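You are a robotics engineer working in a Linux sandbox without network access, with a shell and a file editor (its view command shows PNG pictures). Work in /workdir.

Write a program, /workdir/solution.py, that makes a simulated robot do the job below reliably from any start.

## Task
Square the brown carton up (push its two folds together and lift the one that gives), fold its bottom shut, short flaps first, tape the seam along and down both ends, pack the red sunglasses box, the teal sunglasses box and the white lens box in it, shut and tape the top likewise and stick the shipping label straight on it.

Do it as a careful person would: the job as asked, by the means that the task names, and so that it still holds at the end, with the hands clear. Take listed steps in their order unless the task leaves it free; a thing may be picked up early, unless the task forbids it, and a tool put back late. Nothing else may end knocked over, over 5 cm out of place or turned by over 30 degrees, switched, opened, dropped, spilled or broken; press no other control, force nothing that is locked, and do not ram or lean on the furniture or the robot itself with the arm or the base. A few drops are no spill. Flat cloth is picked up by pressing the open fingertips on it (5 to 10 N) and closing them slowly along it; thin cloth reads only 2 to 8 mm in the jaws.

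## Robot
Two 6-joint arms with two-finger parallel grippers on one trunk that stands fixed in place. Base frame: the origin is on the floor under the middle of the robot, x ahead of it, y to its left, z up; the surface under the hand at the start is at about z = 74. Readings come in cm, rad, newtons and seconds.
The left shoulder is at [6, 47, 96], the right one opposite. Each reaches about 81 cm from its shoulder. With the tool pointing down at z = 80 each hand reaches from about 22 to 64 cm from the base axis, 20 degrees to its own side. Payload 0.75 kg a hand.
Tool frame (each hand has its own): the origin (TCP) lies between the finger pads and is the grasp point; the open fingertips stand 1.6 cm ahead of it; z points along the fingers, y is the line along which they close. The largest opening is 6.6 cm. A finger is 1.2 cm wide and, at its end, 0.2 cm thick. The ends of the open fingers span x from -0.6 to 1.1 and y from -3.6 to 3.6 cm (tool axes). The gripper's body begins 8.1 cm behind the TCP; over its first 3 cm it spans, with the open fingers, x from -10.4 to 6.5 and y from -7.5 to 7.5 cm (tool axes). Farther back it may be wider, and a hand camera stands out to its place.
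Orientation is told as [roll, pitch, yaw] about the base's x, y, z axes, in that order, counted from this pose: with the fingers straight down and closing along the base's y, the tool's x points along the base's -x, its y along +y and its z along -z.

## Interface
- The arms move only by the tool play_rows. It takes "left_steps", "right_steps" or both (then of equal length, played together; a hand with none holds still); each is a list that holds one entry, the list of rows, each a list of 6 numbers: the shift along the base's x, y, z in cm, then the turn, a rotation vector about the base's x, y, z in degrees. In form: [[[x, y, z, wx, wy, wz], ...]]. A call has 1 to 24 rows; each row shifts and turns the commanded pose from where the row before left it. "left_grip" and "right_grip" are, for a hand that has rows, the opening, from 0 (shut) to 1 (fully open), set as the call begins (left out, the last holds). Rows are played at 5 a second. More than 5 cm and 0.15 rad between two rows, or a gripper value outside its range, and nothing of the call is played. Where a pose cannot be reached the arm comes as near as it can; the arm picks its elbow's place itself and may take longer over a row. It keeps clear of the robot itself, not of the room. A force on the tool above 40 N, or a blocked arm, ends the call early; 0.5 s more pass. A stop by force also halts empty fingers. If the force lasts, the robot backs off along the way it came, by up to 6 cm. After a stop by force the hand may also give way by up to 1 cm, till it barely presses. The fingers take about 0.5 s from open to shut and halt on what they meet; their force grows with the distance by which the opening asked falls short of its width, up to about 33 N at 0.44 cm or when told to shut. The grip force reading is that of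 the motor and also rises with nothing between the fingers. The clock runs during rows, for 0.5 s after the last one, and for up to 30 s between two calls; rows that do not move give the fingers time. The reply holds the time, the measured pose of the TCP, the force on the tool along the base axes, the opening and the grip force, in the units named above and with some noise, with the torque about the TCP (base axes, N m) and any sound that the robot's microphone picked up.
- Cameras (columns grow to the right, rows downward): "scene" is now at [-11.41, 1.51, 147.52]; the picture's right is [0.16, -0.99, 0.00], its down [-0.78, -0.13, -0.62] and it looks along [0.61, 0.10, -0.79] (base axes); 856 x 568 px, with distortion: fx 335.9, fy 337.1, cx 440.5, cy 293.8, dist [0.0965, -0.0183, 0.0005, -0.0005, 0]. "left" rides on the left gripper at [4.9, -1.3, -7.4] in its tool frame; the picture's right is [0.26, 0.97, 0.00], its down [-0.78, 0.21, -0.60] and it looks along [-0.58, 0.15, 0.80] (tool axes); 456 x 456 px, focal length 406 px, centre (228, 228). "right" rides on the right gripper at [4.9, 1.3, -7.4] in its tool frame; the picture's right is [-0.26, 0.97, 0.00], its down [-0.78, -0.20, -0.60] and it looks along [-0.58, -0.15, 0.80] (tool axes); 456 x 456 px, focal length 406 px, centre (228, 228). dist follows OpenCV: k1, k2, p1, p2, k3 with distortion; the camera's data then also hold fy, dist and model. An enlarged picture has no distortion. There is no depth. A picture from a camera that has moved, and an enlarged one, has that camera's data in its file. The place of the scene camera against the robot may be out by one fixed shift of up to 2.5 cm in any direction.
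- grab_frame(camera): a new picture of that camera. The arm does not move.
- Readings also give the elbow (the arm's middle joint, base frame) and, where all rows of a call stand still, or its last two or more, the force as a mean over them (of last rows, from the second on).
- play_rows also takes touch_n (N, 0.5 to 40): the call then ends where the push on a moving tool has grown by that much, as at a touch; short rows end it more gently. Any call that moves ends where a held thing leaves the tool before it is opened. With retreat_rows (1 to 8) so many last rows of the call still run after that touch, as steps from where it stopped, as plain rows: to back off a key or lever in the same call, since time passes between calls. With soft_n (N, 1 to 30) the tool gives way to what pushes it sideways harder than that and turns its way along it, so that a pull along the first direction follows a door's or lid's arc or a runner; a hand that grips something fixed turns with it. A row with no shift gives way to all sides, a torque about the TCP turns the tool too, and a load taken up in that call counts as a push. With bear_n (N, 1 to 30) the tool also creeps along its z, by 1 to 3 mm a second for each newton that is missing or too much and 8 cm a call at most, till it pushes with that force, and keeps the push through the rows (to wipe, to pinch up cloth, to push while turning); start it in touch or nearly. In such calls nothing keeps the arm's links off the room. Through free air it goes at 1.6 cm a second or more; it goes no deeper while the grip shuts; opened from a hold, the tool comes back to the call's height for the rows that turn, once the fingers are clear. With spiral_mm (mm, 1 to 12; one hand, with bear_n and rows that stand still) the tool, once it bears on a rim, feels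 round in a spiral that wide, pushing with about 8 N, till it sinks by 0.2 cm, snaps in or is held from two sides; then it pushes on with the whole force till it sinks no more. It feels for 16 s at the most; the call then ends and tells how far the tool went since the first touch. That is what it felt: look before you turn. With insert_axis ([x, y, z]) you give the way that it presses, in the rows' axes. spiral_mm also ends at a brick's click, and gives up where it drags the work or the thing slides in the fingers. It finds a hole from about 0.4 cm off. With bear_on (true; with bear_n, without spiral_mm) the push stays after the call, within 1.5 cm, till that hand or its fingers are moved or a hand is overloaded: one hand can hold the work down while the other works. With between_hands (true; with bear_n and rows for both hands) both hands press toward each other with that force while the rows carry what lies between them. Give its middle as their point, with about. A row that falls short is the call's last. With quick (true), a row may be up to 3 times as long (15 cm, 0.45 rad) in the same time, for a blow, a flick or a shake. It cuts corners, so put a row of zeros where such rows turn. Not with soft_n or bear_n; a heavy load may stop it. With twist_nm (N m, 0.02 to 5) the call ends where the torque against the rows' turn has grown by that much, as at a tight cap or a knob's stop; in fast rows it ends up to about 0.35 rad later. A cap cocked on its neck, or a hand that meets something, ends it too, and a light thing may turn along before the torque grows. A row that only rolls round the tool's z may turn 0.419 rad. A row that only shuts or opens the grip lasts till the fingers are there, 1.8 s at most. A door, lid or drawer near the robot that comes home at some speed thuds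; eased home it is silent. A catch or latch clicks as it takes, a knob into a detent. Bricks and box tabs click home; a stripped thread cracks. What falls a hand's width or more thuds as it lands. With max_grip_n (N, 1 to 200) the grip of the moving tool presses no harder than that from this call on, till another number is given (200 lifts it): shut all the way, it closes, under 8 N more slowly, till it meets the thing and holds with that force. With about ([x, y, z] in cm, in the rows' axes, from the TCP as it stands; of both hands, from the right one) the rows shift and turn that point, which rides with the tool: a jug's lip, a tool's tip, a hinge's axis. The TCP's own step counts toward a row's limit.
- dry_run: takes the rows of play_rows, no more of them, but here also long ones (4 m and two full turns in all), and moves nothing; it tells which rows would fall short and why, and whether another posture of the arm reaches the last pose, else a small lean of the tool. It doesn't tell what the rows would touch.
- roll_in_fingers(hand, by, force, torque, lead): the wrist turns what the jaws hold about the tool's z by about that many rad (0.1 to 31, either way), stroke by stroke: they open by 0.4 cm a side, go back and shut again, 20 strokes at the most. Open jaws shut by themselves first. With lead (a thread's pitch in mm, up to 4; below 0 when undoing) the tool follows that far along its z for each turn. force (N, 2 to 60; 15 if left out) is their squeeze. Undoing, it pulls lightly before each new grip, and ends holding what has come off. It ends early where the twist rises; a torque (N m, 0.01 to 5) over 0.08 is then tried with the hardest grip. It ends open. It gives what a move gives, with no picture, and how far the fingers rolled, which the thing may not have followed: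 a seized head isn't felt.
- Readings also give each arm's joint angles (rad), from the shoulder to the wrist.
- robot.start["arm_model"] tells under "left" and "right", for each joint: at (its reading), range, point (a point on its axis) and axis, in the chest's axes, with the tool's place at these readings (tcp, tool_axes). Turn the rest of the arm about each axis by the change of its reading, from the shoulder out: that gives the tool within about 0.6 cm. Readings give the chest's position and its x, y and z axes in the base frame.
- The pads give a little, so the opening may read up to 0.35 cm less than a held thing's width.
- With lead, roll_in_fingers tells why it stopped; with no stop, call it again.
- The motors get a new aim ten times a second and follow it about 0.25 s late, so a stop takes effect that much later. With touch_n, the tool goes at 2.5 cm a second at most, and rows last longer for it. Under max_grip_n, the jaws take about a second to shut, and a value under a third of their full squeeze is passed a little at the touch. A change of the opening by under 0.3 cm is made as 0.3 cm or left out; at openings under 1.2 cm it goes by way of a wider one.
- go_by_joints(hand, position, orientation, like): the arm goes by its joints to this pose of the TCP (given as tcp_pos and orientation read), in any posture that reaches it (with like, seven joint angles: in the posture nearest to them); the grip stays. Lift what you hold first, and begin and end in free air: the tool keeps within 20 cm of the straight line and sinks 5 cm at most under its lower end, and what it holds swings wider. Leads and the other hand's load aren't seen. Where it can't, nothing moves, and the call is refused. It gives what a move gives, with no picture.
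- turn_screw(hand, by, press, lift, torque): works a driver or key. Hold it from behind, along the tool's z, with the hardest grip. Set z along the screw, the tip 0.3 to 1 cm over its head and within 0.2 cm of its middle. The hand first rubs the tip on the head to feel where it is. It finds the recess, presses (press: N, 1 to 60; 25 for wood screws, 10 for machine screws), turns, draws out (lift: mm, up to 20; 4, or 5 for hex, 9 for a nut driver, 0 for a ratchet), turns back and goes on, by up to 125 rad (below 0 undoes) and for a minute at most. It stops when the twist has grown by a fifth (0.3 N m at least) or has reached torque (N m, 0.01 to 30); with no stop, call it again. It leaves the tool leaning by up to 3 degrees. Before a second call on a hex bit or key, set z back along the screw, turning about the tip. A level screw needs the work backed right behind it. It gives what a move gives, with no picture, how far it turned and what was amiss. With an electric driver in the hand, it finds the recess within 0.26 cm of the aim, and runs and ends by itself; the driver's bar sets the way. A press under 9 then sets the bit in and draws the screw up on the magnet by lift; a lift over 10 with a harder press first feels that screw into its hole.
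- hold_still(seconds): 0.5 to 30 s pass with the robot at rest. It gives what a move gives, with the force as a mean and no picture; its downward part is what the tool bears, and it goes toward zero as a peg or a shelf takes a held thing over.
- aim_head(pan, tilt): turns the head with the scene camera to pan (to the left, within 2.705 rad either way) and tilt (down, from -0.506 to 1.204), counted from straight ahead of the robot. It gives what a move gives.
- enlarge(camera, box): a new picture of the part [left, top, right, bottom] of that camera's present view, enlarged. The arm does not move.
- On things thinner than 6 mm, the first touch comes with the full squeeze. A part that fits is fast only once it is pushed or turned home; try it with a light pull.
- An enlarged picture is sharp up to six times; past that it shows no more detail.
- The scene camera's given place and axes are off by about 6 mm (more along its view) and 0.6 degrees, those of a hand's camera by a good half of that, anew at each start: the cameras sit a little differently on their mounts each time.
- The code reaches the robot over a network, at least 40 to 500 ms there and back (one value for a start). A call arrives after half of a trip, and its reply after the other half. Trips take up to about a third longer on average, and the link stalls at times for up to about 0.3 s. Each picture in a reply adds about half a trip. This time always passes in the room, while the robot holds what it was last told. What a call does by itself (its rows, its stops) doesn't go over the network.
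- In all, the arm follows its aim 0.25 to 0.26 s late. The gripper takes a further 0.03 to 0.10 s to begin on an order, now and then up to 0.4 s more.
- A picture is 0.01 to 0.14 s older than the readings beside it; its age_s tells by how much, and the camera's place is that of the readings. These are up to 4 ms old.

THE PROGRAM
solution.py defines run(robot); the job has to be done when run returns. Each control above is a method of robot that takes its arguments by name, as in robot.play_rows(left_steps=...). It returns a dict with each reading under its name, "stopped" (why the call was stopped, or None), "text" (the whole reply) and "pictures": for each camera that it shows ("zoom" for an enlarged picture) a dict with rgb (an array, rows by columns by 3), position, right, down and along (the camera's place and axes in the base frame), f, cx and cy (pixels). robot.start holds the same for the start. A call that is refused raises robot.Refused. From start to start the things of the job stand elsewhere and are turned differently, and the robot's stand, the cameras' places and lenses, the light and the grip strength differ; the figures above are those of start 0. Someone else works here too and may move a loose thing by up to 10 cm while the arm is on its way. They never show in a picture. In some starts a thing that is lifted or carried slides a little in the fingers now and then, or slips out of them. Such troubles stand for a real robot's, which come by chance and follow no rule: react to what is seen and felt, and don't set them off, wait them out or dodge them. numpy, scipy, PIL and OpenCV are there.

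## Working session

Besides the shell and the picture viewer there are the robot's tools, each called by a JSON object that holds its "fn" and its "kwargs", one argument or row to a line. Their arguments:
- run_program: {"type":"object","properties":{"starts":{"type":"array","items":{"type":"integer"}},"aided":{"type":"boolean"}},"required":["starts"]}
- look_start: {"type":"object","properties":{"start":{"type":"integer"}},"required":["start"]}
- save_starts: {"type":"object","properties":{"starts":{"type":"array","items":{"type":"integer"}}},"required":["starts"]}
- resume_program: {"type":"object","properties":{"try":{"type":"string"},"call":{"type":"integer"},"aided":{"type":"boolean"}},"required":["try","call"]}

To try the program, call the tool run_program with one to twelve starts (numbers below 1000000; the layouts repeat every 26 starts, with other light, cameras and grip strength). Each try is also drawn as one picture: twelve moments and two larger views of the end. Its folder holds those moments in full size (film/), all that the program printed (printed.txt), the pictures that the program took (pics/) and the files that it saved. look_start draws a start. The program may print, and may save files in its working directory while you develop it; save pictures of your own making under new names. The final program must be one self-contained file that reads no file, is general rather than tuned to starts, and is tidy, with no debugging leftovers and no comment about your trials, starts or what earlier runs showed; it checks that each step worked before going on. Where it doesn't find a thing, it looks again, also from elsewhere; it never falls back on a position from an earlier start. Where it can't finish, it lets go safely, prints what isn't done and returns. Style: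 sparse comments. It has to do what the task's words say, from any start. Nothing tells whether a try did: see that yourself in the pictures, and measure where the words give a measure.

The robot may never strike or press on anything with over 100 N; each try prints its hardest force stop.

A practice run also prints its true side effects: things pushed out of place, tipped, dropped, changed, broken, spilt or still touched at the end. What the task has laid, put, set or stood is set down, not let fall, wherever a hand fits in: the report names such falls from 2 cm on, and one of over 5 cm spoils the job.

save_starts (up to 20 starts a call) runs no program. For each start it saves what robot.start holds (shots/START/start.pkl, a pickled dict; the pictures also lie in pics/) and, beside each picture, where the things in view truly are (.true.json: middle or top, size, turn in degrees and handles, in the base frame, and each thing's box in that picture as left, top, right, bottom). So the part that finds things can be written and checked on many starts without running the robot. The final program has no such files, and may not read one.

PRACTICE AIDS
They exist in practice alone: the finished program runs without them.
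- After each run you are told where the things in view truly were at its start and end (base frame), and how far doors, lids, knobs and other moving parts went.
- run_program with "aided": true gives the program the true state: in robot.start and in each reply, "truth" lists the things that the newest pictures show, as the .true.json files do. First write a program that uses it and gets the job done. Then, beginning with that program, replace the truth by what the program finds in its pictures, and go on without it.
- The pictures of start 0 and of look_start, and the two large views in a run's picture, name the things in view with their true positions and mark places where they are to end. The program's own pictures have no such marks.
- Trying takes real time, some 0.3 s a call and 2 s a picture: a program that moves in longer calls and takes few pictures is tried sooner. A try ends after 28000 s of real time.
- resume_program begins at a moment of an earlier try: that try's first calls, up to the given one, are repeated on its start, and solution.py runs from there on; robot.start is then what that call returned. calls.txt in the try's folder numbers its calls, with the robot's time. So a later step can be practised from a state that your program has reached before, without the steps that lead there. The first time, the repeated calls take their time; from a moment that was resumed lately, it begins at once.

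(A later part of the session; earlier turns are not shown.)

{"fn": "run_program", "kwargs": {
  "starts": [25,26,27,34,36,42],
  "aided": true
}}

```text
start 25: the program ran to its end; ended at 403 s after 176 calls; force stops 0; side effects: none; picture: runs/106_start25/film.png
truly, at the start (base frame, cm): brown carton middle [42.0, -9.6, 74.2], turned -71.0 degrees; red sunglasses box middle [37.5, 14.4, 76.1], turned -4.0 degrees; brown carton inside top [37.7, -11.0, 82.8], turned -71.0 degrees; teal sunglasses box middle [43.6, 32.4, 76.1], turned -134.0 degrees; white lens box middle [58.4, 13.3, 76.0], turned 109.0 degrees; shipping label middle [63.4, 28.1, 81.5], turned -77.0 degrees; brown carton left bottom flap middle [32.3, -9.1, 74.9], turned to 0.0 degrees (shut 90.0, open 0.0); brown carton front bottom flap middle [33.1, -12.6, 74.2], turned to 0.0 degrees (shut 90.0, open 0.0); brown carton left wall middle [40.8, -6.2, 74.9], turned to 2.0 degrees (shut 90.0, open 0.0); brown carton back bottom flap middle [38.5, -28.7, 75.2], turned to 0.0 degrees (shut 90.0, open 0.0); brown carton left top flap middle [49.4, -3.4, 74.9], turned to 0.0 degrees (shut 90.0, open 0.0); brown carton back wall middle [47.4, -25.7, 75.2], turned to 178.0 degrees (shut 90.0, open 0.0); brown carton front top flap middle [50.9, -6.6, 74.2], turned to 0.0 degrees (shut 90.0, open 0.0); brown carton back top flap middle [56.3, -22.6, 75.2], turned to 0.0 degrees (shut 90.0, open 0.0); label feeder middle [66.0, 28.7, 77.7], turned -77.0 degrees
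truly, at the end (base frame, cm): brown carton middle [43.3, -8.1, 74.2], turned -70.0 degrees; red sunglasses box middle [37.5, 14.4, 76.1], turned -4.0 degrees; brown carton inside top [39.2, -9.6, 82.8], turned -70.0 degrees; teal sunglasses box middle [43.6, 32.4, 76.1], turned -134.0 degrees; white lens box middle [58.4, 13.3, 76.0], turned 109.0 degrees; shipping label middle [63.4, 28.1, 81.5], turned -77.0 degrees; red tape gun middle [46.7, -47.2, 76.9], turned 8.0 degrees; brown carton back bottom flap middle [40.5, -27.3, 75.2], turned to 0.1 degrees (shut 90.0, open 0.0)
truly, parts that move: brown carton left bottom flap turns from 90 (shut) to 0 (open) degrees: 0 at the start, -0.4 to 0 on the way, -0.4 at the end; brown carton front bottom flap turns from 90 (shut) to 0 (open) degrees: 0 at the start, 0 to 0.8 on the way, 0.7 at the end; brown carton left wall turns from 90 (shut) to 0 (open) degrees: 2 at the start, 2 to 2 on the way, 2 at the end; brown carton back bottom flap turns from 90 (shut) to 0 (open) degrees: 0 at the start, -0.3 to 0.1 on the way, 0.1 at the end; brown carton left top flap turns from 90 (shut) to 0 (open) degrees: 0 at the start, -0.5 to 0 on the way, -0.5 at the end; brown carton back wall turns from 90 (shut) to 0 (open) degrees: 178 at the start, 178 to 178 on the way, 178 at the end; brown carton front top flap turns from 90 (shut) to 0 (open) degrees: 0 at the start, 0 to 0.4 on the way, 0.4 at the end; brown carton back top flap turns from 90 (shut) to 0 (open) degrees: 0 at the start, -1.3 to 0 on the way, -1.3 at the end

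start 26: the program ran to its end; ended at 432 s after 204 calls; force stops 2, the hardest at 47 N; side effects: parcel gun is still touched; picture: runs/106_start26/film.png
truly, at the start (base frame, cm): brown carton middle [41.3, -1.8, 74.2], turned -74.0 degrees; red sunglasses box middle [32.8, 24.5, 76.1], turned -107.0 degrees; brown carton inside top [37.0, -3.0, 82.8], turned -74.0 degrees; teal sunglasses box middle [43.3, 33.3, 76.1], turned 93.0 degrees; white lens box middle [50.0, 18.2, 76.0], turned 160.0 degrees; shipping label middle [62.6, 30.6, 81.5], turned -75.0 degrees; brown carton left bottom flap middle [31.7, -0.9, 74.9], turned to 0.0 degrees (shut 90.0, open 0.0); brown carton front bottom flap middle [32.3, -4.4, 74.2], turned to 0.0 degrees (shut 90.0, open 0.0); brown carton left wall middle [40.3, 1.6, 74.9], turned to 2.0 degrees (shut 90.0, open 0.0); brown carton back bottom flap middle [36.9, -20.7, 75.2], turned to 0.0 degrees (shut 90.0, open 0.0); brown carton left top flap middle [48.9, 4.1, 74.9], turned to 0.0 degrees (shut 90.0, open 0.0); brown carton front top flap middle [50.3, 0.8, 74.2], turned to 0.0 degrees (shut 90.0, open 0.0); brown carton back wall middle [46.0, -18.1, 75.2], turned to 178.0 degrees (shut 90.0, open 0.0); label feeder middle [65.1, 31.3, 77.7], turned -75.0 degrees; brown carton back top flap middle [55.0, -15.5, 75.2], turned to 0.0 degrees (shut 90.0, open 0.0); red tape gun middle [45.9, -36.7, 76.9], turned 2.0 degrees
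truly, at the end (base frame, cm): brown carton middle [41.1, -1.7, 74.2], turned -73.0 degrees; red sunglasses box middle [32.8, 24.5, 76.1], turned -107.0 degrees; brown carton inside top [36.8, -2.9, 82.8], turned -73.0 degrees; teal sunglasses box middle [43.3, 33.3, 76.1], turned 93.0 degrees; white lens box middle [50.0, 18.2, 76.0], turned 160.0 degrees; shipping label middle [62.6, 30.6, 81.5], turned -75.0 degrees; red tape gun middle [31.5, -45.3, 78.9], turned 37.0 degrees; brown carton right bottom flap middle [38.3, -23.9, 74.5], turned to 0.1 degrees (shut 90.0, open 0.0); brown carton back bottom flap middle [36.9, -20.6, 75.2], turned to 0.1 degrees (shut 90.0, open 0.0); brown carton back wall middle [45.9, -18.0, 75.2], turned to 178.0 degrees (shut 90.0, open 0.0); brown carton back top flap middle [54.9, -15.3, 75.1], turned to 0.4 degrees (shut 90.0, open 0.0); brown carton front bottom flap middle [32.1, -4.4, 74.2], turned to -0.0 degrees (shut 90.0, open 0.0); brown carton left bottom flap middle [31.5, -0.9, 74.9], turned to 0.1 degrees (shut 90.0, open 0.0)
truly, parts that move: brown carton left bottom flap turns from 90 (shut) to 0 (open) degrees: 0 at the start, 0 to 0.1 on the way, 0.1 at the end; brown carton front bottom flap turns from 90 (shut) to 0 (open) degrees: 0 at the start, 0 to 0 on the way, -0 at the end; brown carton left wall turns from 90 (shut) to 0 (open) degrees: 2 at the start, 2 to 2 on the way, 2 at the end; brown carton back bottom flap turns from 90 (shut) to 0 (open) degrees: 0 at the start, 0 to 0.1 on the way, 0.1 at the end; brown carton left top flap turns from 90 (shut) to 0 (open) degrees: 0 at the start, 0 to 0 on the way, 0 at the end; brown carton front top flap turns from 90 (shut) to 0 (open) degrees: 0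 at the start, 0 to 0 on the way, 0 at the end; brown carton back wall turns from 90 (shut) to 0 (open) degrees: 178 at the start, 178 to 178 on the way, 178 at the end; brown carton back top flap turns from 90 (shut) to 0 (open) degrees: 0 at the start, 0 to 0.4 on the way, 0.4 at the end

start 27: the program ran to its end; ended at 506 s after 240 calls; force stops 2, the hardest at 40 N; side effects: none; picture: runs/106_start27/film.png
truly, at the start (base frame, cm): red sunglasses box middle [41.1, 8.3, 76.1], turned 13.0 degrees; brown carton inside top [30.4, -13.4, 82.8], turned -76.0 degrees; teal sunglasses box middle [43.6, 19.9, 76.1], turned 9.0 degrees; white lens box middle [59.5, 5.6, 76.0], turned -164.0 degrees; shipping label middle [58.3, 22.5, 81.5], turned -93.0 degrees; brown carton left wall middle [33.9, -8.9, 74.9], turned to 2.0 degrees (shut 90.0, open 0.0); brown carton left bottom flap middle [25.1, -11.1, 74.9], turned to 0.0 degrees (shut 90.0, open 0.0); brown carton front bottom flap middle [25.6, -14.6, 74.2], turned to 0.0 degrees (shut 90.0, open 0.0); brown carton left top flap middle [42.6, -6.7, 74.9], turned to 0.0 degrees (shut 90.0, open 0.0); brown carton front top flap middle [43.8, -10.0, 74.2], turned to 0.0 degrees (shut 90.0, open 0.0); brown carton back wall middle [39.0, -28.8, 75.2], turned to 178.0 degrees (shut 90.0, open 0.0); brown carton back bottom flap middle [29.9, -31.1, 75.2], turned to 0.0 degrees (shut 90.0, open 0.0); brown carton back top flap middle [48.0, -26.4, 75.2], turned to 0.0 degrees (shut 90.0, open 0.0); label feeder middle [60.9, 22.3, 77.7], turned -93.0 degrees
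truly, at the end (base frame, cm): brown carton middle [34.4, -12.0, 74.2], turned -75.0 degrees; red sunglasses box middle [41.1, 8.3, 76.1], turned 13.0 degrees; brown carton inside top [30.1, -13.2, 82.9], turned -75.0 degrees; teal sunglasses box middle [43.6, 19.9, 76.1], turned 9.0 degrees; white lens box middle [59.5, 5.6, 76.0], turned -164.0 degrees; shipping label middle [58.3, 22.5, 81.5], turned -93.0 degrees; red tape gun middle [46.8, -55.9, 76.9], turned -17.0 degrees; brown carton right bottom flap middle [31.1, -34.1, 74.5], turned to 0.0 degrees (shut 90.0, open 0.0); brown carton back bottom flap middle [29.8, -30.9, 75.2], turned to 0.0 degrees (shut 90.0, open 0.0); brown carton back wall middle [38.9, -28.4, 75.2], turned to 178.0 degrees (shut 90.0, open 0.0)
truly, parts that move: brown carton left wall turns from 90 (shut) to 0 (open) degrees: 2 at the start, 2 to 2 on the way, 2 at the end; brown carton left bottom flap turns from 90 (shut) to 0 (open) degrees: 0 at the start, 0 to 0.1 on the way, 0.1 at the end; brown carton front bottom flap turns from 90 (shut) to 0 (open) degrees: 0 at the start, 0 to 0 on the way, -0 at the end; brown carton left top flap turns from 90 (shut) to 0 (open) degrees: 0 at the start, 0 to 0.1 on the way, 0.1 at the end; brown carton front top flap turns from 90 (shut) to 0 (open) degrees: 0 at the start, 0 to 0 on the way, -0 at the end; brown carton back wall turns from 90 (shut) to 0 (open) degrees: 178 at the start, 178 to 178 on the way, 178 at the end; brown carton back bottom flap turns from 90 (shut) to 0 (open) degrees: 0 at the start, 0 to 0 on the way, 0 at the end; brown carton back top flap turns from 90 (shut) to 0 (open) degrees: 0 at the start, 0 to 0.4 on the way, 0.4 at the end

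start 34: the program ran to its end; ended at 373 s after 163 calls; force stops 0; side effects: none; picture: runs/106_start34/film.png
truly, at the start (base frame, cm): red sunglasses box middle [54.0, 15.4, 76.1], turned 93.0 degrees; brown carton inside top [30.2, -18.8, 82.8], turned -81.0 degrees; teal sunglasses box middle [35.2, 6.8, 76.1], turned -70.0 degrees; white lens box middle [50.8, 1.2, 76.0], turned -177.0 degrees; shipping label middle [63.0, 13.2, 81.5], turned -93.0 degrees; brown carton left bottom flap middle [25.1, -16.0, 74.9], turned to 0.0 degrees (shut 90.0, open 0.0); brown carton left wall middle [34.0, -14.6, 74.9], turned to 2.0 degrees (shut 90.0, open 0.0); brown carton front bottom flap middle [25.3, -19.6, 74.2], turned to 0.0 degrees (shut 90.0, open 0.0); brown carton left top flap middle [42.9, -13.1, 74.9], turned to 0.0 degrees (shut 90.0, open 0.0); brown carton front top flap middle [43.8, -16.5, 74.2], turned to 0.0 degrees (shut 90.0, open 0.0); brown carton back bottom flap middle [28.1, -36.3, 75.2], turned to 0.0 degrees (shut 90.0, open 0.0); brown carton back wall middle [37.3, -34.8, 75.2], turned to 178.0 degrees (shut 90.0, open 0.0); brown carton back top flap middle [46.6, -33.3, 75.2], turned to 0.0 degrees (shut 90.0, open 0.0)
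truly, at the end (base frame, cm): brown carton middle [31.0, -16.5, 74.2], turned -65.0 degrees; red sunglasses box middle [54.0, 15.4, 76.1], turned 93.0 degrees; brown carton inside top [27.0, -18.4, 82.8], turned -65.0 degrees; teal sunglasses box middle [35.0, 7.2, 76.1], turned -71.0 degrees; white lens box middle [50.8, 1.2, 76.0], turned -177.0 degrees; shipping label middle [63.0, 13.2, 81.5], turned -93.0 degrees; brown carton back bottom flap middle [29.8, -35.9, 75.2], turned to 0.0 degrees (shut 90.0, open 0.0); red tape gun middle [46.7, -67.0, 76.9], turned 39.0 degrees; brown carton back wall middle [38.2, -31.9, 75.2], turned to 178.0 degrees (shut 90.0, open 0.0)
truly, parts that move: brown carton left bottom flap turns from 90 (shut) to 0 (open) degrees: 0 at the start, 0 to 0 on the way, 0 at the end; brown carton left wall turns from 90 (shut) to 0 (open) degrees: 2 at the start, 2 to 2 on the way, 2 at the end; brown carton front bottom flap turns from 90 (shut) to 0 (open) degrees: 0 at the start, 0 to 0 on the way, 0 at the end; brown carton left top flap turns from 90 (shut) to 0 (open) degrees: 0 at the start, 0 to 0 on the way, 0 at the end; brown carton front top flap turns from 90 (shut) to 0 (open) degrees: 0 at the start, 0 to 0 on the way, 0 at the end; brown carton back bottom flap turns from 90 (shut) to 0 (open) degrees: 0 at the start, 0 to 0 on the way, 0 at the end; brown carton back wall turns from 90 (shut) to 0 (open) degrees: 178 at the start, 178 to 178 on the way, 178 at the end; brown carton back top flap turns from 90 (shut) to 0 (open) degrees: 0 at the start, 0 to 0.1 on the way, 0.1 at the end

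start 36: the program ran to its end; ended at 468 s after 227 calls; force stops 0; side effects: none; picture: runs/106_start36/film.png
truly, at the start (base frame, cm): brown carton middle [41.5, -16.8, 74.2], turned -64.0 degrees; red sunglasses box middle [39.6, 10.4, 76.1], turned 24.0 degrees; brown carton inside top [37.5, -18.7, 82.8], turned -64.0 degrees; teal sunglasses box middle [40.3, 24.4, 76.1], turned 176.0 degrees; white lens box middle [60.5, 2.2, 76.0], turned 22.0 degrees; shipping label middle [62.9, 14.1, 81.5], turned -83.0 degrees; brown carton left bottom flap middle [31.9, -17.5, 74.9], turned to 0.0 degrees (shut 90.0, open 0.0); brown carton left wall middle [40.0, -13.6, 74.9], turned to 2.0 degrees (shut 90.0, open 0.0); brown carton front bottom flap middle [33.1, -20.9, 74.2], turned to 0.0 degrees (shut 90.0, open 0.0); brown carton left top flap middle [48.1, -9.7, 74.9], turned to 0.0 degrees (shut 90.0, open 0.0); brown carton front top flap middle [50.0, -12.7, 74.2], turned to 0.0 degrees (shut 90.0, open 0.0); brown carton back bottom flap middle [40.5, -36.2, 75.2], turned to 0.0 degrees (shut 90.0, open 0.0); brown carton back wall middle [48.9, -32.1, 75.2], turned to 178.0 degrees (shut 90.0, open 0.0); brown carton back top flap middle [57.4, -28.0, 75.2], turned to 0.0 degrees (shut 90.0, open 0.0); label feeder middle [65.5, 14.4, 77.7], turned -83.0 degrees; red tape gun middle [49.2, -54.7, 76.9], turned 16.0 degrees
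truly, at the end (base frame, cm): brown carton middle [42.7, -13.4, 74.2], turned -71.0 degrees; red sunglasses box middle [39.6, 10.4, 76.1], turned 24.0 degrees; brown carton inside top [38.5, -14.9, 82.8], turned -71.0 degrees; teal sunglasses box middle [40.3, 24.4, 76.1], turned 176.0 degrees; white lens box middle [60.5, 2.2, 76.0], turned 22.0 degrees; shipping label middle [62.9, 14.1, 81.5], turned -83.0 degrees; red tape gun middle [43.1, -44.1, 79.2], turned -89.0 degrees; brown carton back bottom flap middle [39.4, -32.5, 75.1], turned to 0.4 degrees (shut 90.0, open 0.0); brown carton back wall middle [48.2, -29.5, 75.2], turned to 178.0 degrees (shut 90.0, open 0.0); brown carton back top flap middle [57.1, -26.4, 75.2], turned to -0.1 degrees (shut 90.0, open 0.0); brown carton front bottom flap middle [33.8, -16.5, 74.2], turned to 0.1 degrees (shut 90.0, open 0.0); brown carton left bottom flap middle [33.1, -13.0, 74.8], turned to 0.2 degrees (shut 90.0, open 0.0); brown carton left wall middle [41.6, -10.1, 74.9], turned to 2.0 degrees (shut 90.0, open 0.0); brown carton front top flap middle [51.6, -10.4, 74.2], turned to 0.0 degrees (shut 90.0, open 0.0); brown carton left top flap middle [50.1, -7.2, 74.8], turned to 0.3 degrees (shut 90.0, open 0.0); carton leaflet middle [79.7, -28.0, 87.3], turned -86.0 degrees
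truly, parts that move: brown carton left bottom flap turns from 90 (shut) to 0 (open) degrees: 0 at the start, 0 to 0.2 on the way, 0.2 at the end; brown carton left wall turns from 90 (shut) to 0 (open) degrees: 2 at the start, 2 to 2 on the way, 2 at the end; brown carton front bottom flap turns from 90 (shut) to 0 (open) degrees: 0 at the start, 0 to 0.1 on the way, 0.1 at the end; brown carton left top flap turns from 90 (shut) to 0 (open) degrees: 0 at the start, 0 to 0.3 on the way, 0.3 at the end; brown carton front top flap turns from 90 (shut) to 0 (open) degrees: 0 at the start, 0 to 0 on the way, 0 at the end; brown carton back bottom flap turns from 90 (shut) to 0 (open) degrees: 0 at the start, 0 to 0.5 on the way, 0.4 at the end; brown carton back wall turns from 90 (shut) to 0 (open) degrees: 178 at the start, 178 to 178 on the way, 178 at the end; brown carton back top flap turns from 90 (shut) to 0 (open) degrees: 0 at the start, -0.3 to 0 on the way, -0.1 at the end

start 42: the program ran to its end; ended at 307 s after 164 calls; force stops 0; side effects: none; picture: runs/106_start42/film.png
truly, at the start (base frame, cm): brown carton middle [39.9, -26.0, 74.2], turned -90.0 degrees; red sunglasses box middle [35.2, -4.5, 76.1], turned 25.0 degrees; brown carton inside top [35.4, -26.0, 82.8], turned -90.0 degrees; teal sunglasses box middle [33.2, 14.0, 76.1], turned -87.0 degrees; white lens box middle [60.0, -8.6, 76.0], turned 116.0 degrees; shipping label middle [55.9, 4.0, 81.5], turned -90.0 degrees; brown carton back wall middle [39.9, -43.0, 75.2], turned to 178.0 degrees (shut 90.0, open 0.0); brown carton back top flap middle [49.3, -43.0, 75.2], turned to 0.0 degrees (shut 90.0, open 0.0); brown carton front top flap middle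 [49.3, -26.0, 74.2], turned to 0.0 degrees (shut 90.0, open 0.0); brown carton left wall middle [39.9, -22.5, 74.9], turned to 2.0 degrees (shut 90.0, open 0.0); brown carton left top flap middle [48.9, -22.5, 74.9], turned to 0.0 degrees (shut 90.0, open 0.0); brown carton back bottom flap middle [30.5, -43.0, 75.2], turned to 0.0 degrees (shut 90.0, open 0.0); brown carton front bottom flap middle [30.5, -26.0, 74.2], turned to 0.0 degrees (shut 90.0, open 0.0); brown carton left bottom flap middle [30.9, -22.5, 74.9], turned to 0.0 degrees (shut 90.0, open 0.0); carton leaflet middle [77.3, -34.5, 87.3], turned -90.0 degrees; red tape gun middle [42.3, -67.1, 76.9], turned 10.0 degrees
truly, at the end (base frame, cm): brown carton middle [39.9, -26.0, 74.2], turned -90.0 degrees; red sunglasses box middle [35.2, -4.5, 76.1], turned 25.0 degrees; brown carton inside top [35.4, -26.0, 82.8], turned -90.0 degrees; teal sunglasses box middle [33.2, 14.0, 76.1], turned -87.0 degrees; white lens box middle [60.0, -8.6, 76.0], turned 116.0 degrees; shipping label middle [55.9, 4.0, 81.5], turned -90.0 degrees; brown carton right bottom flap middle [30.9, -46.5, 74.5], turned to -0.0 degrees (shut 90.0, open 0.0); brown carton back bottom flap middle [30.5, -43.0, 75.2], turned to 0.0 degrees (shut 90.0, open 0.0); brown carton back wall middle [39.9, -43.0, 75.2], turned to 178.0 degrees (shut 90.0, open 0.0); red tape gun middle [41.9, -66.1, 76.9], turned 7.0 degrees; brown carton back top flap middle [49.3, -43.0, 75.2], turned to 0.0 degrees (shut 90.0, open 0.0); brown carton front bottom flap middle [30.5, -26.0, 74.2], turned to 0.0 degrees (shut 90.0, open 0.0); brown carton left bottom flap middle [30.9, -22.5, 74.9], turned to 0.0 degrees (shut 90.0, open 0.0)
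truly, parts that move: brown carton back wall turns from 90 (shut) to 0 (open) degrees: 178 at the start, 178 to 178 on the way, 178 at the end; brown carton back top flap turns from 90 (shut) to 0 (open) degrees: 0 at the start, 0 to 0 on the way, 0 at the end; brown carton front top flap turns from 90 (shut) to 0 (open) degrees: 0 at the start, 0 to 0 on the way, 0 at the end; brown carton left wall turns from 90 (shut) to 0 (open) degrees: 2 at the start, 2 to 2 on the way, 2 at the end; brown carton left top flap turns from 90 (shut) to 0 (open) degrees: 0 at the start, 0 to 0 on the way, 0 at the end; brown carton back bottom flap turns from 90 (shut) to 0 (open) degrees: 0 at the start, 0 to 0 on the way, 0 at the end; brown carton front bottom flap turns from 90 (shut) to 0 (open) degrees: 0 at the start, 0 to 0 on the way, 0 at the end; brown carton left bottom flap turns from 90 (shut) to 0 (open) degrees: 0 at the start, 0 to 0 on the way, 0 at the end
```

```bash
cd /workdir && for d in runs/106_start*; do echo "== $d"; grep -E "SEEN|TROUBLE|gap gun|plan right [0-9.]+ \(|reach|MARK (make|fetch)" $d/notes.txt | sed 's/  */ /g' | cut -c1-150 | awk '/MARK/{printf "@%s%s ", $2,$3; next} {print}' | tail -n +2; grep -E "STOP" $d/log.txt | grep -v "as much as" | cut -c1-220; done
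```

```text
== runs/106_start25
 reach [-0.52 -0.06 -0.48]
 gap gun 2.2
 SEEN 123 (array([ 45.1, -27.2, 76.9]), 121, 0, 0) | truth [44.5, -26.4, 78.2] 120.0 1
@fetch123  plan right 2.0 (1, 0, 0, -5.5, 0, 1, 0)
 reach [-0.06 0.11 0.28]
 gap gun 1.99
 SEEN 138 (array([ 46.7, -48.4, 76.9]), 8, 0, 0) | truth [47.3, -48.2, 76.9] 8.0 0
@fetch138 @make142  plan right 1.19 (60, -1, 110, -15, 1)
 reach [-0.52 0.12 -0.2 ]
 gap gun 2.19
 SEEN 162 (array([ 63.7, -52.3, 76.9]), 102, 0, 0) | truth [64.0, -52.0, 76.9] 101.0 0
@fetch162  plan right 0.48 (1, 0, 0, -5.5, -30, 1, 0)
 reach [-0.03 0.13 0.46]
 gap gun 2.19
 SEEN 176 (array([ 46. , -47.5, 76.9]), 8, 0, 0) | truth [46.7, -47.2, 76.9] 8.0 0
@fetch176 == runs/106_start26
 reach [-0.48 -0.25 -0.55]
 gap gun 2.19
 SEEN 129 (array([ 55.6, -41.4, 78.6]), 19, 90, 6.9) | truth [54.6, -42.4, 82.7] 32.0 90
@fetch129  plan right 2.0 (0.7, 0, 45.0, -5.5, 15, -1, 0)
 reach [-0.1 -0.07 -0.22]
 gap gun 3.2
 SEEN 144 (array([ 46. , -38.1, 76.9]), 27, 180, 0) | truth [46.1, -38.0, 76.7] 31.0 176
@fetch144  plan right 1.37 (0.7, 0, -1, 50, -15, 1)
 reach [-0.58 -0.01 -0.35]
 gap gun 2.16
 SEEN 162 (array([ 50.1, -39. , 78.9]), -34, -90, 20.6) | truth [45.4, -38.1, 82.7] -18.0 90
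@fetch162  plan right 2.0 (1, 30, -45.0, -5.5, 15, 1, 0)
 TROUBLE 164 stopped in row 3 (right hand): the force on the tool passed its limit at 47 N (the readings are from after the stop); the commanded pose 
 SEEN 178 (array([ 52. , -38.4, 78.9]), -14, -90, 20.6) | truth [47.0, -38.3, 82.7] 0.0 90
@fetch178  plan right 2.0 (1, 30, -45.0, -5.5, 15, 1, 0)
 TROUBLE 181 stopped in row 1 (right hand): the force on the tool passed its limit at 40 N (the readings are from after the stop); the commanded pose 
 SEEN 196 (array([ 55.3, -38.5, 78.9]), 9, -90, 20.6) | truth [48.7, -38.0, 82.7] 26.0 90
@fetch196  plan right 2.0 (1, 0, -45.0, -5.5, 15, 1, 0)
 reach [0.22 0.21 0.16]
 gap gun 6.28
164 play_  R d[-0. -0. -3.] tip[ 46.7 -36.1  86.4] F[-1.  0.  6.] g6.5 STOP stopped in row 3 (right hand): the force on the tool passed its limit at 47 N (the readings are from after the stop); the commanded pose is now 
181 play_  R d[-0.6 -0.  -1.4] tip[ 48.4 -37.2  86.6] F[-1.  0.  4.] g6.5 STOP stopped in row 1 (right hand): the force on the tool passed its limit at 40 N (the readings are from after the stop); the commanded pose is n
== runs/106_start27
 reach [-0.58 0.21 -0.34]
 gap gun 2.19
 SEEN 122 (array([ 49.6, -63.1, 78.6]), -46, 90, 6.9) | truth [38.5, -57.1, 78.9] -22.0 90
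@fetch122  plan right 2.0 (1, 0, 45.0, -5.5, 0, -1, 0)
 TROUBLE 123 stopped in row 12 (right hand): the force on the tool passed its limit at 40 N (the readings are from after the stop); the commanded pose
 SEEN 133 (array([ 49.7, -63.9, 78.6]), -47, 90, 6.9) | truth [38.6, -57.5, 78.9] -24.0 90
@fetch133  plan right 2.0 (1, 0, 45.0, -5.5, 0, -1, 0)
 TROUBLE 135 stopped in row 3 (right hand): the force on the tool passed its limit at 40 N (the readings are from after the stop); the commanded pose 
 SEEN 145 (array([ 29.5, -53. , 78.9]), -26, -90, 20.6) | truth [29.8, -53.4, 78.1] -21.0 90
@fetch145  plan right 1.87 (1, 0, -45.0, -5.5, 0, 1, 0)
 reach [ 0.17 0.04 -0.09]
 gap gun 3.38
 SEEN 158 (array([ 47. , -55.8, 76.9]), -24, 0, 0) | truth [47.6, -56.2, 76.9] -24.0 0
@fetch158  plan right 2.0 (1, 0, 0, -5.5, 0, 1, 0)
 reach [ 0.05 -0.03 -0.07]
 gap gun 2.23
 SEEN 171 (array([ 45. , -53.9, 76.9]), 12, 0, 0) | truth [45.6, -54.2, 76.9] 11.0 0
@fetch171 @make175  plan right 1.73 (60, -1, 130, -15, -1)
 reach [-0.57 0.16 -0.4 ]
 gap gun 2.19
 SEEN 192 (array([ 45.8, -52.5, 76.9]), 58, 180, 0) | truth [45.9, -52.6, 76.7] 61.0 176
@fetch192  plan right 1.56 (0.7, -30, -1, 50, -15, 1)
 reach [-0.35 0.13 -0.03]
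 gap gun 2.19
 SEEN 215 (array([ 42.5, -48.6, 78.9]), 23, -90, 20.6) | truth [46.7, -47.6, 82.7] 17.0 90
@fetch215  plan right 2.0 (1, 0, -45.0, -5.5, 0, 1, 0)
 reach [0.92 0.05 1.21]
 SEEN 226 (array([ 34.4, -51.4, 78.9]), 11, -90, 20.6) | truth [34.8, -51.6, 78.5] 16.0 90
@fetch226  plan right 2.0 (1, 0, -45.0, -5.5, 0, 1, 0)
 reach [-0.04 -0.02 0.1 ]
 gap gun 3.38
 SEEN 240 (array([ 46.1, -55.5, 76.9]), -17, 0, 0) | truth [46.8, -55.9, 76.9] -17.0 0
@fetch240 123 play_  R d[ 19.   -7.  -22.9] tip[ 45.6 -58.9  84.6] F[3. 1. 5.] g6.6 STOP stopped in row 12 (right hand): the force on the tool passed its limit at 40 N (the readings are from after the stop); the commanded pose is 
135 play_  R d[-0.  0. -3.] tip[ 47.3 -60.4  82.7] F[-0.  0. -1.] g6.6 STOP stopped in row 3 (right hand): the force on the tool passed its limit at 40 N (the readings are from after the stop); the commanded pose is now 
== runs/106_start34
 reach [-0.25 0.16 -0.19]
 gap gun 2.17
 SEEN 117 (array([ 45.5, -72.3, 76.9]), -22, 0, 0) | truth [46.0, -73.0, 76.9] -22.0 0
@fetch117  plan right 2.0 (1, 0, 0, -5.5, 15, 1, 0)
 reach [-0.08 0.11 -0.11]
 gap gun 2.2
 SEEN 129 (array([ 45.6, -62.9, 76.9]), 17, 0, 0) | truth [46.2, -63.4, 76.9] 16.0 0
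@fetch129 @make133  plan right 1.95 (30, -1, 130, -15, -1)
 reach [-0.32 0.25 -0.15]
 gap gun 2.2
 SEEN 149 (array([ 44.7, -51.6, 76.9]), 34, 180, 0) | truth [45.0, -51.8, 76.7] 35.0 176
@fetch149  plan right 1.68 (0.7, 0, -1, 50, -30, -1)
 reach [-0.43 0.2 -0.23]
 gap gun 2.23
 SEEN 163 (array([ 46.2, -66.5, 76.9]), 40, 0, 0) | truth [46.7, -67.0, 76.9] 39.0 0
@fetch163 == runs/106_start36
 reach [-0.36 0.12 -0.39]
 gap gun 2.18
 SEEN 119 (array([ 51.7, -51.3, 76.9]), -31, 180, 0) | truth [50.7, -51.3, 76.9] -31.0 180
@fetch119  plan right 1.28 (0.7, 0, 1, 50, -15, 1)
 reach [-0.31 0.16 -0.06]
 gap gun 2.21
 SEEN 134 (array([ 51. , -57.5, 76.9]), 32, 0, 0) | truth [50.2, -57.8, 76.9] 32.0 0
@fetch134 @make138  plan right 1.63 (30, -1, 130, -15, -1)
 reach [-0.34 0.21 -0.5 ]
 gap gun 2.18
 SEEN 151 (array([ 38.8, -49. , 76.9]), 71, 180, 0) | truth [37.6, -48.9, 76.9] 74.0 176
@fetch151  plan right 1.73 (0.7, -60, -1, 50, -15, 1)
 reach [-0.36 0.2 0.11]
 gap gun 2.27
 SEEN 179 (array([ 54.6, -51. , 78.9]), -66, -90, 20.6) | truth [48.7, -50.3, 82.7] -49.0 90
@fetch179  plan right 1.91 (1, 90, -45.0, -5.5, -30, 1, 0)
 reach [ 0.21 -0.09 0.01]
 gap gun 0.0
 SEEN 194 (array([ 44.4, -45.9, 78.9]), -81, -90, 20.6) | truth [42.9, -46.0, 79.2] -79.0 90
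@fetch194  plan right 1.22 (1, 60, -45.0, -5.5, -45, 1, 0)
 reach [ 0.4 -0.16 2.68]
 SEEN 208 (array([ 44.6, -43.3, 78.9]), -86, -90, 20.6) | truth [43.1, -43.3, 79.2] -85.0 90
@fetch208  plan right 1.91 (1, 90, -45.0, -5.5, -30, 1, 0)
 reach [0.46 0.59 2.05]
 SEEN 220 (array([ 44.5, -43.7, 78.9]), -89, -90, 20.6) | truth [43.0, -43.7, 79.2] -87.0 90
@fetch220  plan right 1.91 (1, 90, -45.0, -5.5, -30, 1, 0)
 reach [0.74 0.71 2.01]
== runs/106_start42
 reach [-0.3 0.29 -0.1 ]
 gap gun 2.19
 SEEN 120 (array([ 36.2, -69.6, 78.9]), -9, -90, 20.6) | truth [35.2, -69.4, 78.9] -10.0 90
@fetch120  plan right 2.0 (1, 0, -45.0, -5.5, 15, 1, 0)
 reach [ 0.16 -0.08 -0.05]
 gap gun 3.29
 SEEN 133 (array([ 42.9, -66.7, 76.9]), -13, 0, 0) | truth [42.7, -67.1, 76.9] -13.0 0
@fetch133 @make137  plan right 1.65 (30, 1, 130, -30, 1)
 reach [-0.39 0.1 -0.26]
 gap gun 2.19
 SEEN 151 (array([ 46.3, -78.2, 76.9]), -23, 0, 0) | truth [47.9, -77.5, 80.9] -18.0 36
@fetch151  plan right 2.0 (1, 0, 0, -5.5, 15, 1, 0)
 reach [ 0.05 -0.02 0.42]
 gap gun 2.19
 SEEN 164 (array([ 42.1, -65.7, 76.9]), 7, 0, 0) | truth [41.9, -66.1, 76.9] 7.0 0
@fetch164 
```

```bash
cd /workdir; sed -n '/class SkinMatch/,/^class /p' src/30_sight.py; sed -n '/    def behind/,/    def gun_held/p' src/40_eye.py; sed -n '/^def arm_balls/,/^class Rig/p' src/10_core.py; python3 tmp/pp.py 4 400 106.27:120 106.26:127 106.42:149 106.36:177
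```

```text
class SkinMatch(Match):
    """Fits the red and the orange parts of the gun, as far as its side plate leaves them in view. A shape gives its middle and axes."""
    PLATE_Z, PLATE_EDGES = -2.8, np.array([(-1, 0, 4.0), (0, 1, 2.0), (0.66, 0.75, 5.6), (-0.12, -0.99, 4.3)])

    def __init__(self, view, near, hidden):
        colours = np.dstack([(2 * view.colour(name) - 1) * ~hidden for name in ("reddish", "orange")])
        self.view, self.open = view, ~hidden
        self.levels = [blur(colours, reach * view.pixels_per_cm(near)) for reach in (0.9, 0.55, 0.35)]

    def score(self, shape, q, level):
        middles, axes = shape(q)
        points, normals = (GUN_SKIN[:, i:i + 3] @ axes.transpose(0, 2, 1) for i in (0, 3))
        rays = self.view.origin - middles
        rows, columns, seen = self.view.index(points + middles[:, None])
        way = np.einsum("ni,nij->nj", rays, axes)[:, None]
        crossing = GUN_SKIN[:, :2] + (self.PLATE_Z - GUN_SKIN[:, 2:3]) / np.minimum(way[..., 2:], -1e-3) * way[..., :2]
        seen &= (crossing @ self.PLATE_EDGES[:, :2].T > self.PLATE_EDGES[:, 2]).any(2) & self.open[rows, columns]
        areas = np.maximum((normals * rays[:, None]).sum(2), 0) / np.linalg.norm(rays, axis=1)[:, None] * seen
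        found = (self.levels[level][rows, columns, GUN_SKIN[:, 6].astype(int)] * areas).sum(1)
        return found, found / (areas.sum(1) + 10)
    def behind(self, view, K):
        """What the arms and the standing carton hide."""
        mask = self.arms(view).astype(np.uint8)
        for m, u, v in self.shape(K)(self.row(K)[None])[0][0] if K.corner > 14 else ():
            cv2.fillConvexPoly(mask, view.project(np.array([m + u + v, m + u - v, m - u - v, m - u + v])).astype(np.int32), 1)
        return mask > 0

    @staticmethod
    def fit_gun(match, p, rest):
        gun = resting_gun(p, 0, *rest)

        def shape(q):
            turns = Rotation.from_euler("z", q[:, 2:], degrees=True).as_matrix()
            return np.c_[q[:, :2], np.full(len(q), gun.centre[2])] - 3.8 * turns[:, :, 0], turns @ gun.axes

        q, score, share = match.search(shape, (p[0], p[1], 0), (2, 2, 110), 1200)
        return score, share, resting_gun(shape(q[None])[0][0], wrap(q[2]), *rest)

    def gun(self, view, K):
        """The best fit of the tape gun, however it lies, after its score."""
        best = 0, None
        for p in self.spots(view, view.colour("orange") * ~self.behind(view, K), TABLE + 4, 7)[:4]:
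            close = self.closer(view, p, 22)
            match = SkinMatch(close, p, self.behind(close, K))
            fits = [self.fit_gun(match, p, rest) for rest in GUN_RESTS]
            score, share, gun = max(fits, key=lambda f: f[0])
            note("gun", gun.centre, round(gun.yaw, 1), gun.roll, [(round(f[0]), round(f[1], 2)) for f in fits])
            error = self.hub_error(close, gun)
            gun.centre += error * (norm(error) < 1.5)
            best = max(best, (min(score, 110 * share), gun), key=lambda f: f[0])
            if best[0] > GUN_SURE:
                break
        return best

    def gun_held(self, hold):
def arm_balls(side, p, R, gap=0.0, tips=False):
    """Hand and forearm as balls (x, y, z, radius); the last two centimetres of the fingers only with tips."""
    finger = [(0.3, 0.7)] * tips + [(3.2, 0.9), (5.3, 1.4), (7.6, 1.8)]
    hand = [(-0.1 * d, k * (gap / 2 + 0.8 * r), 1.6 - d, r) for k in (-1, 1) for d, r in finger]
    hand += [(x, y, -9.8, 1.8) for x in (-0.7, 0.7) for y in (-5.7, -2.9, 0, 2.9, 5.7)]
    hand += [(x, y, -10.2, 2.0) for x in (-8.4, -5.4) for y in (-0.6, 0.6)]
    hand += [(4.9, -1.3 if side == "left" else 1.3, -8.0, 1.7), (0, 0, -13.5, 3.4), (0, 0, -17, 3.4), (0, 0, -20.5, 3.6)]
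    balls = np.array(hand)
    balls[:, :3] = p + balls[:, :3] @ R.T
    fore = np.linspace(p - HAND * R[:, 2], elbow(side, postures(side, p, R)[0][0]), 6)[1:]
    return np.vstack([balls, np.c_[fore, np.full(5, 3.4)]])


def block(centre, axes, size):
    return np.asarray(centre, float), np.asarray(axes, float), np.asarray(size, float) / 2


STAND = [block((-12, 0, 42), np.eye(3), (60, 200, 84))] + [block(p - 6 * EZ, np.eye(3), (13, 13, 16)) for p in SHOULDER.values()]


def distance(points, box):
    centre, axes, half = box
    d = np.abs((points - centre) @ axes) - half
    return np.linalg.norm(np.maximum(d, 0), axis=-1) + np.minimum(d.max(-1), 0)


def clearance(balls, blocks, other=None):
    least = (balls[:, 2] - balls[:, 3] + np.where(balls[:, 3] < 1.5, 0.8, -0.5)).min() - TABLE
    for box in blocks:
        least = min(least, (distance(balls[:, :3], box) - balls[:, 3]).min())
    if other is not None:
        apart = np.linalg.norm(balls[:, None, :3] - other[:, :3], axis=2) - balls[:, None, 3] - other[:, 3]
        least = min(least, apart.min() - 2.0)
    return least


def merit(side, path, blocks, gap=0.0, others=None, floor=-9.0):
    """How well a path suits an arm, up to 2: the lesser of its clearance and a tenth of its joints' room."""
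    least = min(2.0, *(postures(side, p, R)[1] - 0.4 for p, R in path))
    for i, (p, R) in enumerate(path):
        if least < floor:
            return least
        other = None if others is None else others[min(i, len(others) - 1)]
        least = min(least, clearance(arm_balls(side, p, R, gap), blocks, other))
    return least if least < floor else min(least, roomiest(side, path)[0] / 10)


def choose(side, options, blocks, gap=0.0, others=None):
    """Of the options (cost, path, anything), the one whose merit exceeds its cost most; its merit comes first."""
    best, score = None, -np.inf
    for option in sorted(options, key=lambda o: o[0]):
        if 2.0 - option[0] <= score:
            break
        m = merit(side, option[1], blocks, gap, others, score + option[0])
        if m - option[0] - 3 * (m < 0) > score:
            best, score = (m, *option[1:]), m - option[0] - 3 * (m < 0)
    return best


class Rig:
```

View /workdir/tmp/m.png

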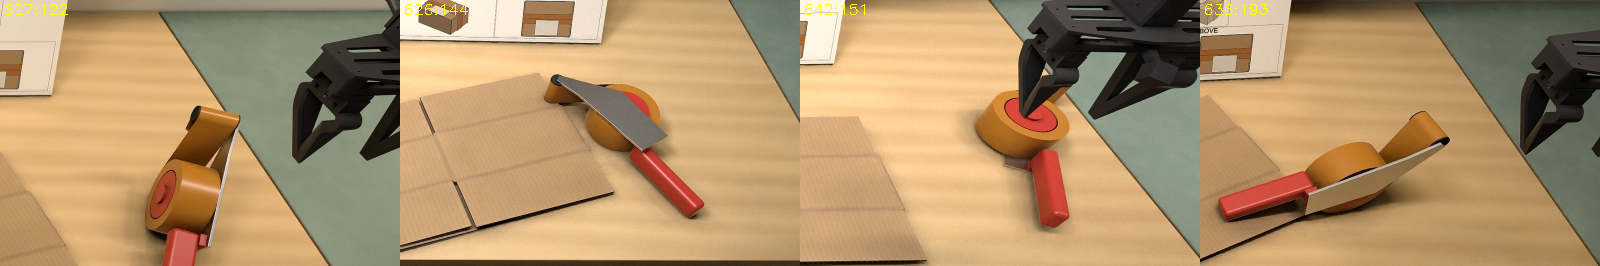

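```bash
cd /workdir && for s in 26 27 36 42; do echo == $s; grep -E "^ *gun |SEEN" runs/106_start$s/notes.txt | sed 's/  */ /g' | cut -c1-170 | tail -n +3 | head -12; done
```

```text
== 26
 gun [ 46.05 -36.89 76.9 ] 1.0 0 [(94, 0.61), (20, 0.13), (4, 0.03), (40, 0.36)]
 gun [ 58.88 -43.8 76.9 ] 111.4 0 [(32, 0.21), (28, 0.2), (14, 0.12), (18, 0.16)]
 gun [ 59.34 -43.98 76.9 ] 110.9 0 [(31, 0.2), (27, 0.21), (13, 0.12), (21, 0.23)]
 gun [ 55.63 -41.38 78.6 ] 18.6 90 [(4, 0.03), (40, 0.43), (41, 0.42), (32, 0.4)]
 SEEN 129 (array([ 55.6, -41.4, 78.6]), 19, 90, 6.9) | truth [54.6, -42.4, 82.7] 32.0 90
 gun [ 46. -38.11 76.9 ] 27.2 180 [(-13, -0.08), (-26, -0.29), (-19, -0.14), (60, 0.53)]
 SEEN 144 (array([ 46. , -38.1, 76.9]), 27, 180, 0) | truth [46.1, -38.0, 76.7] 31.0 176
 gun [ 46.38 -40.3 78.92] 141.7 -90 [(-34, -0.25), (17, 0.18), (-3, -0.03), (-9, -0.1)]
 gun [ 50.06 -38.97 78.92] -33.8 -90 [(42, 0.59), (53, 0.75), (51, 0.7), (33, 0.54)]
 SEEN 162 (array([ 50.1, -39. , 78.9]), -34, -90, 20.6) | truth [45.4, -38.1, 82.7] -18.0 90
 gun [ 47.5 -40.7 78.92] 142.7 -90 [(-9, -0.06), (19, 0.21), (-1, -0.01), (3, 0.03)]
 gun [ 50.57 -38.77 78.92] -8.8 -90 [(-9, -0.09), (32, 0.35), (31, 0.32), (14, 0.28)]
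== 27
 gun [ 45.76 -54.47 76.9 ] 5.8 0 [(104, 0.65), (22, 0.13), (13, 0.1), (52, 0.45)]
 gun [ 49.62 -63.07 78.6 ] -46.1 90 [(-24, -0.18), (40, 0.47), (47, 0.46), (26, 0.36)]
 SEEN 122 (array([ 49.6, -63.1, 78.6]), -46, 90, 6.9) | truth [38.5, -57.1, 78.9] -22.0 90
 gun [ 49.69 -63.91 78.6 ] -47.1 90 [(-28, -0.21), (41, 0.49), (46, 0.45), (28, 0.38)]
 SEEN 133 (array([ 49.7, -63.9, 78.6]), -47, 90, 6.9) | truth [38.6, -57.5, 78.9] -24.0 90
 gun [ 29.5 -53.03 78.92] -25.6 -90 [(3, 0.02), (54, 0.38), (46, 0.36), (-8, -0.08)]
 SEEN 145 (array([ 29.5, -53. , 78.9]), -26, -90, 20.6) | truth [29.8, -53.4, 78.1] -21.0 90
 gun [ 47.55 -56.26 76.9 ] -23.8 0 [(104, 0.71), (24, 0.16), (19, 0.16), (33, 0.31)]
 SEEN 158 (array([ 47. , -55.8, 76.9]), -24, 0, 0) | truth [47.6, -56.2, 76.9] -24.0 0
 gun [ 45.37 -54.21 76.9 ] 11.6 0 [(105, 0.65), (25, 0.15), (17, 0.14), (54, 0.45)]
 SEEN 171 (array([ 45. , -53.9, 76.9]), 12, 0, 0) | truth [45.6, -54.2, 76.9] 11.0 0
 gun [ 45.37 -54.25 76.9 ] 11.6 0 [(105, 0.65), (25, 0.15), (17, 0.14), (54, 0.45)]
== 36
 gun [ 50.6 -54.76 76.9 ] 16.2 0 [(105, 0.65), (30, 0.18), (20, 0.16), (55, 0.46)]
 gun [ 51.72 -51.26 76.9 ] -30.6 180 [(-29, -0.2), (-24, -0.27), (-23, -0.21), (38, 0.41)]
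 SEEN 119 (array([ 51.7, -51.3, 76.9]), -31, 180, 0) | truth [50.7, -51.3, 76.9] -31.0 180
 gun [ 51.52 -57.87 76.9 ] 31.7 0 [(120, 0.73), (37, 0.23), (24, 0.19), (56, 0.48)]
 SEEN 134 (array([ 51. , -57.5, 76.9]), 32, 0, 0) | truth [50.2, -57.8, 76.9] 32.0 0
 gun [ 51.52 -57.87 76.9 ] 31.7 0 [(120, 0.73), (37, 0.22), (24, 0.19), (56, 0.48)]
 gun [ 38.84 -49.03 76.9 ] 71.2 180 [(-20, -0.12), (-27, -0.3), (-13, -0.11), (50, 0.45)]
 SEEN 151 (array([ 38.8, -49. , 76.9]), 71, 180, 0) | truth [37.6, -48.9, 76.9] 74.0 176
 gun [ 52.1 -51.24 78.92] 140.9 -90 [(-57, -0.42), (0, 0.0), (-11, -0.11), (-27, -0.3)]
 gun [ 54.57 -50.98 78.92] -65.7 -90 [(26, 0.35), (34, 0.5), (33, 0.41), (23, 0.41)]
 gun [ 56.17 -50.53 78.6 ] 40.3 90 [(14, 0.15), (23, 0.48), (25, 0.6), (17, 0.41)]
 gun [ 47.3 -50.85 78.6 ] -41.8 90 [(-24, -0.21), (17, 0.19), (26, 0.29), (4, 0.07)]
== 42
 gun [ 43.03 -67.25 76.9 ] 9.0 0 [(102, 0.63), (27, 0.17), (20, 0.16), (54, 0.45)]
 gun [ 36.15 -69.56 78.92] -9.2 -90 [(32, 0.22), (96, 0.71), (29, 0.36), (34, 0.55)]
 SEEN 120 (array([ 36.2, -69.6, 78.9]), -9, -90, 20.6) | truth [35.2, -69.4, 78.9] -10.0 90
 gun [ 43.5 -67.18 76.9 ] -12.6 0 [(98, 0.65), (17, 0.11), (6, 0.05), (45, 0.39)]
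 SEEN 133 (array([ 42.9, -66.7, 76.9]), -13, 0, 0) | truth [42.7, -67.1, 76.9] -13.0 0
 gun [ 43.5 -67.18 76.9 ] -12.6 0 [(98, 0.65), (17, 0.11), (6, 0.05), (45, 0.39)]
 gun [ 47.11 -78.86 76.9 ] -22.9 0 [(91, 0.71), (29, 0.24), (10, 0.17), (38, 0.36)]
 SEEN 151 (array([ 46.3, -78.2, 76.9]), -23, 0, 0) | truth [47.9, -77.5, 80.9] -18.0 36
 gun [ 42.6 -66.25 76.9 ] 6.8 0 [(101, 0.63), (27, 0.16), (18, 0.14), (53, 0.45)]
 SEEN 164 (array([ 42.1, -65.7, 76.9]), 7, 0, 0) | truth [41.9, -66.1, 76.9] 7.0 0
```

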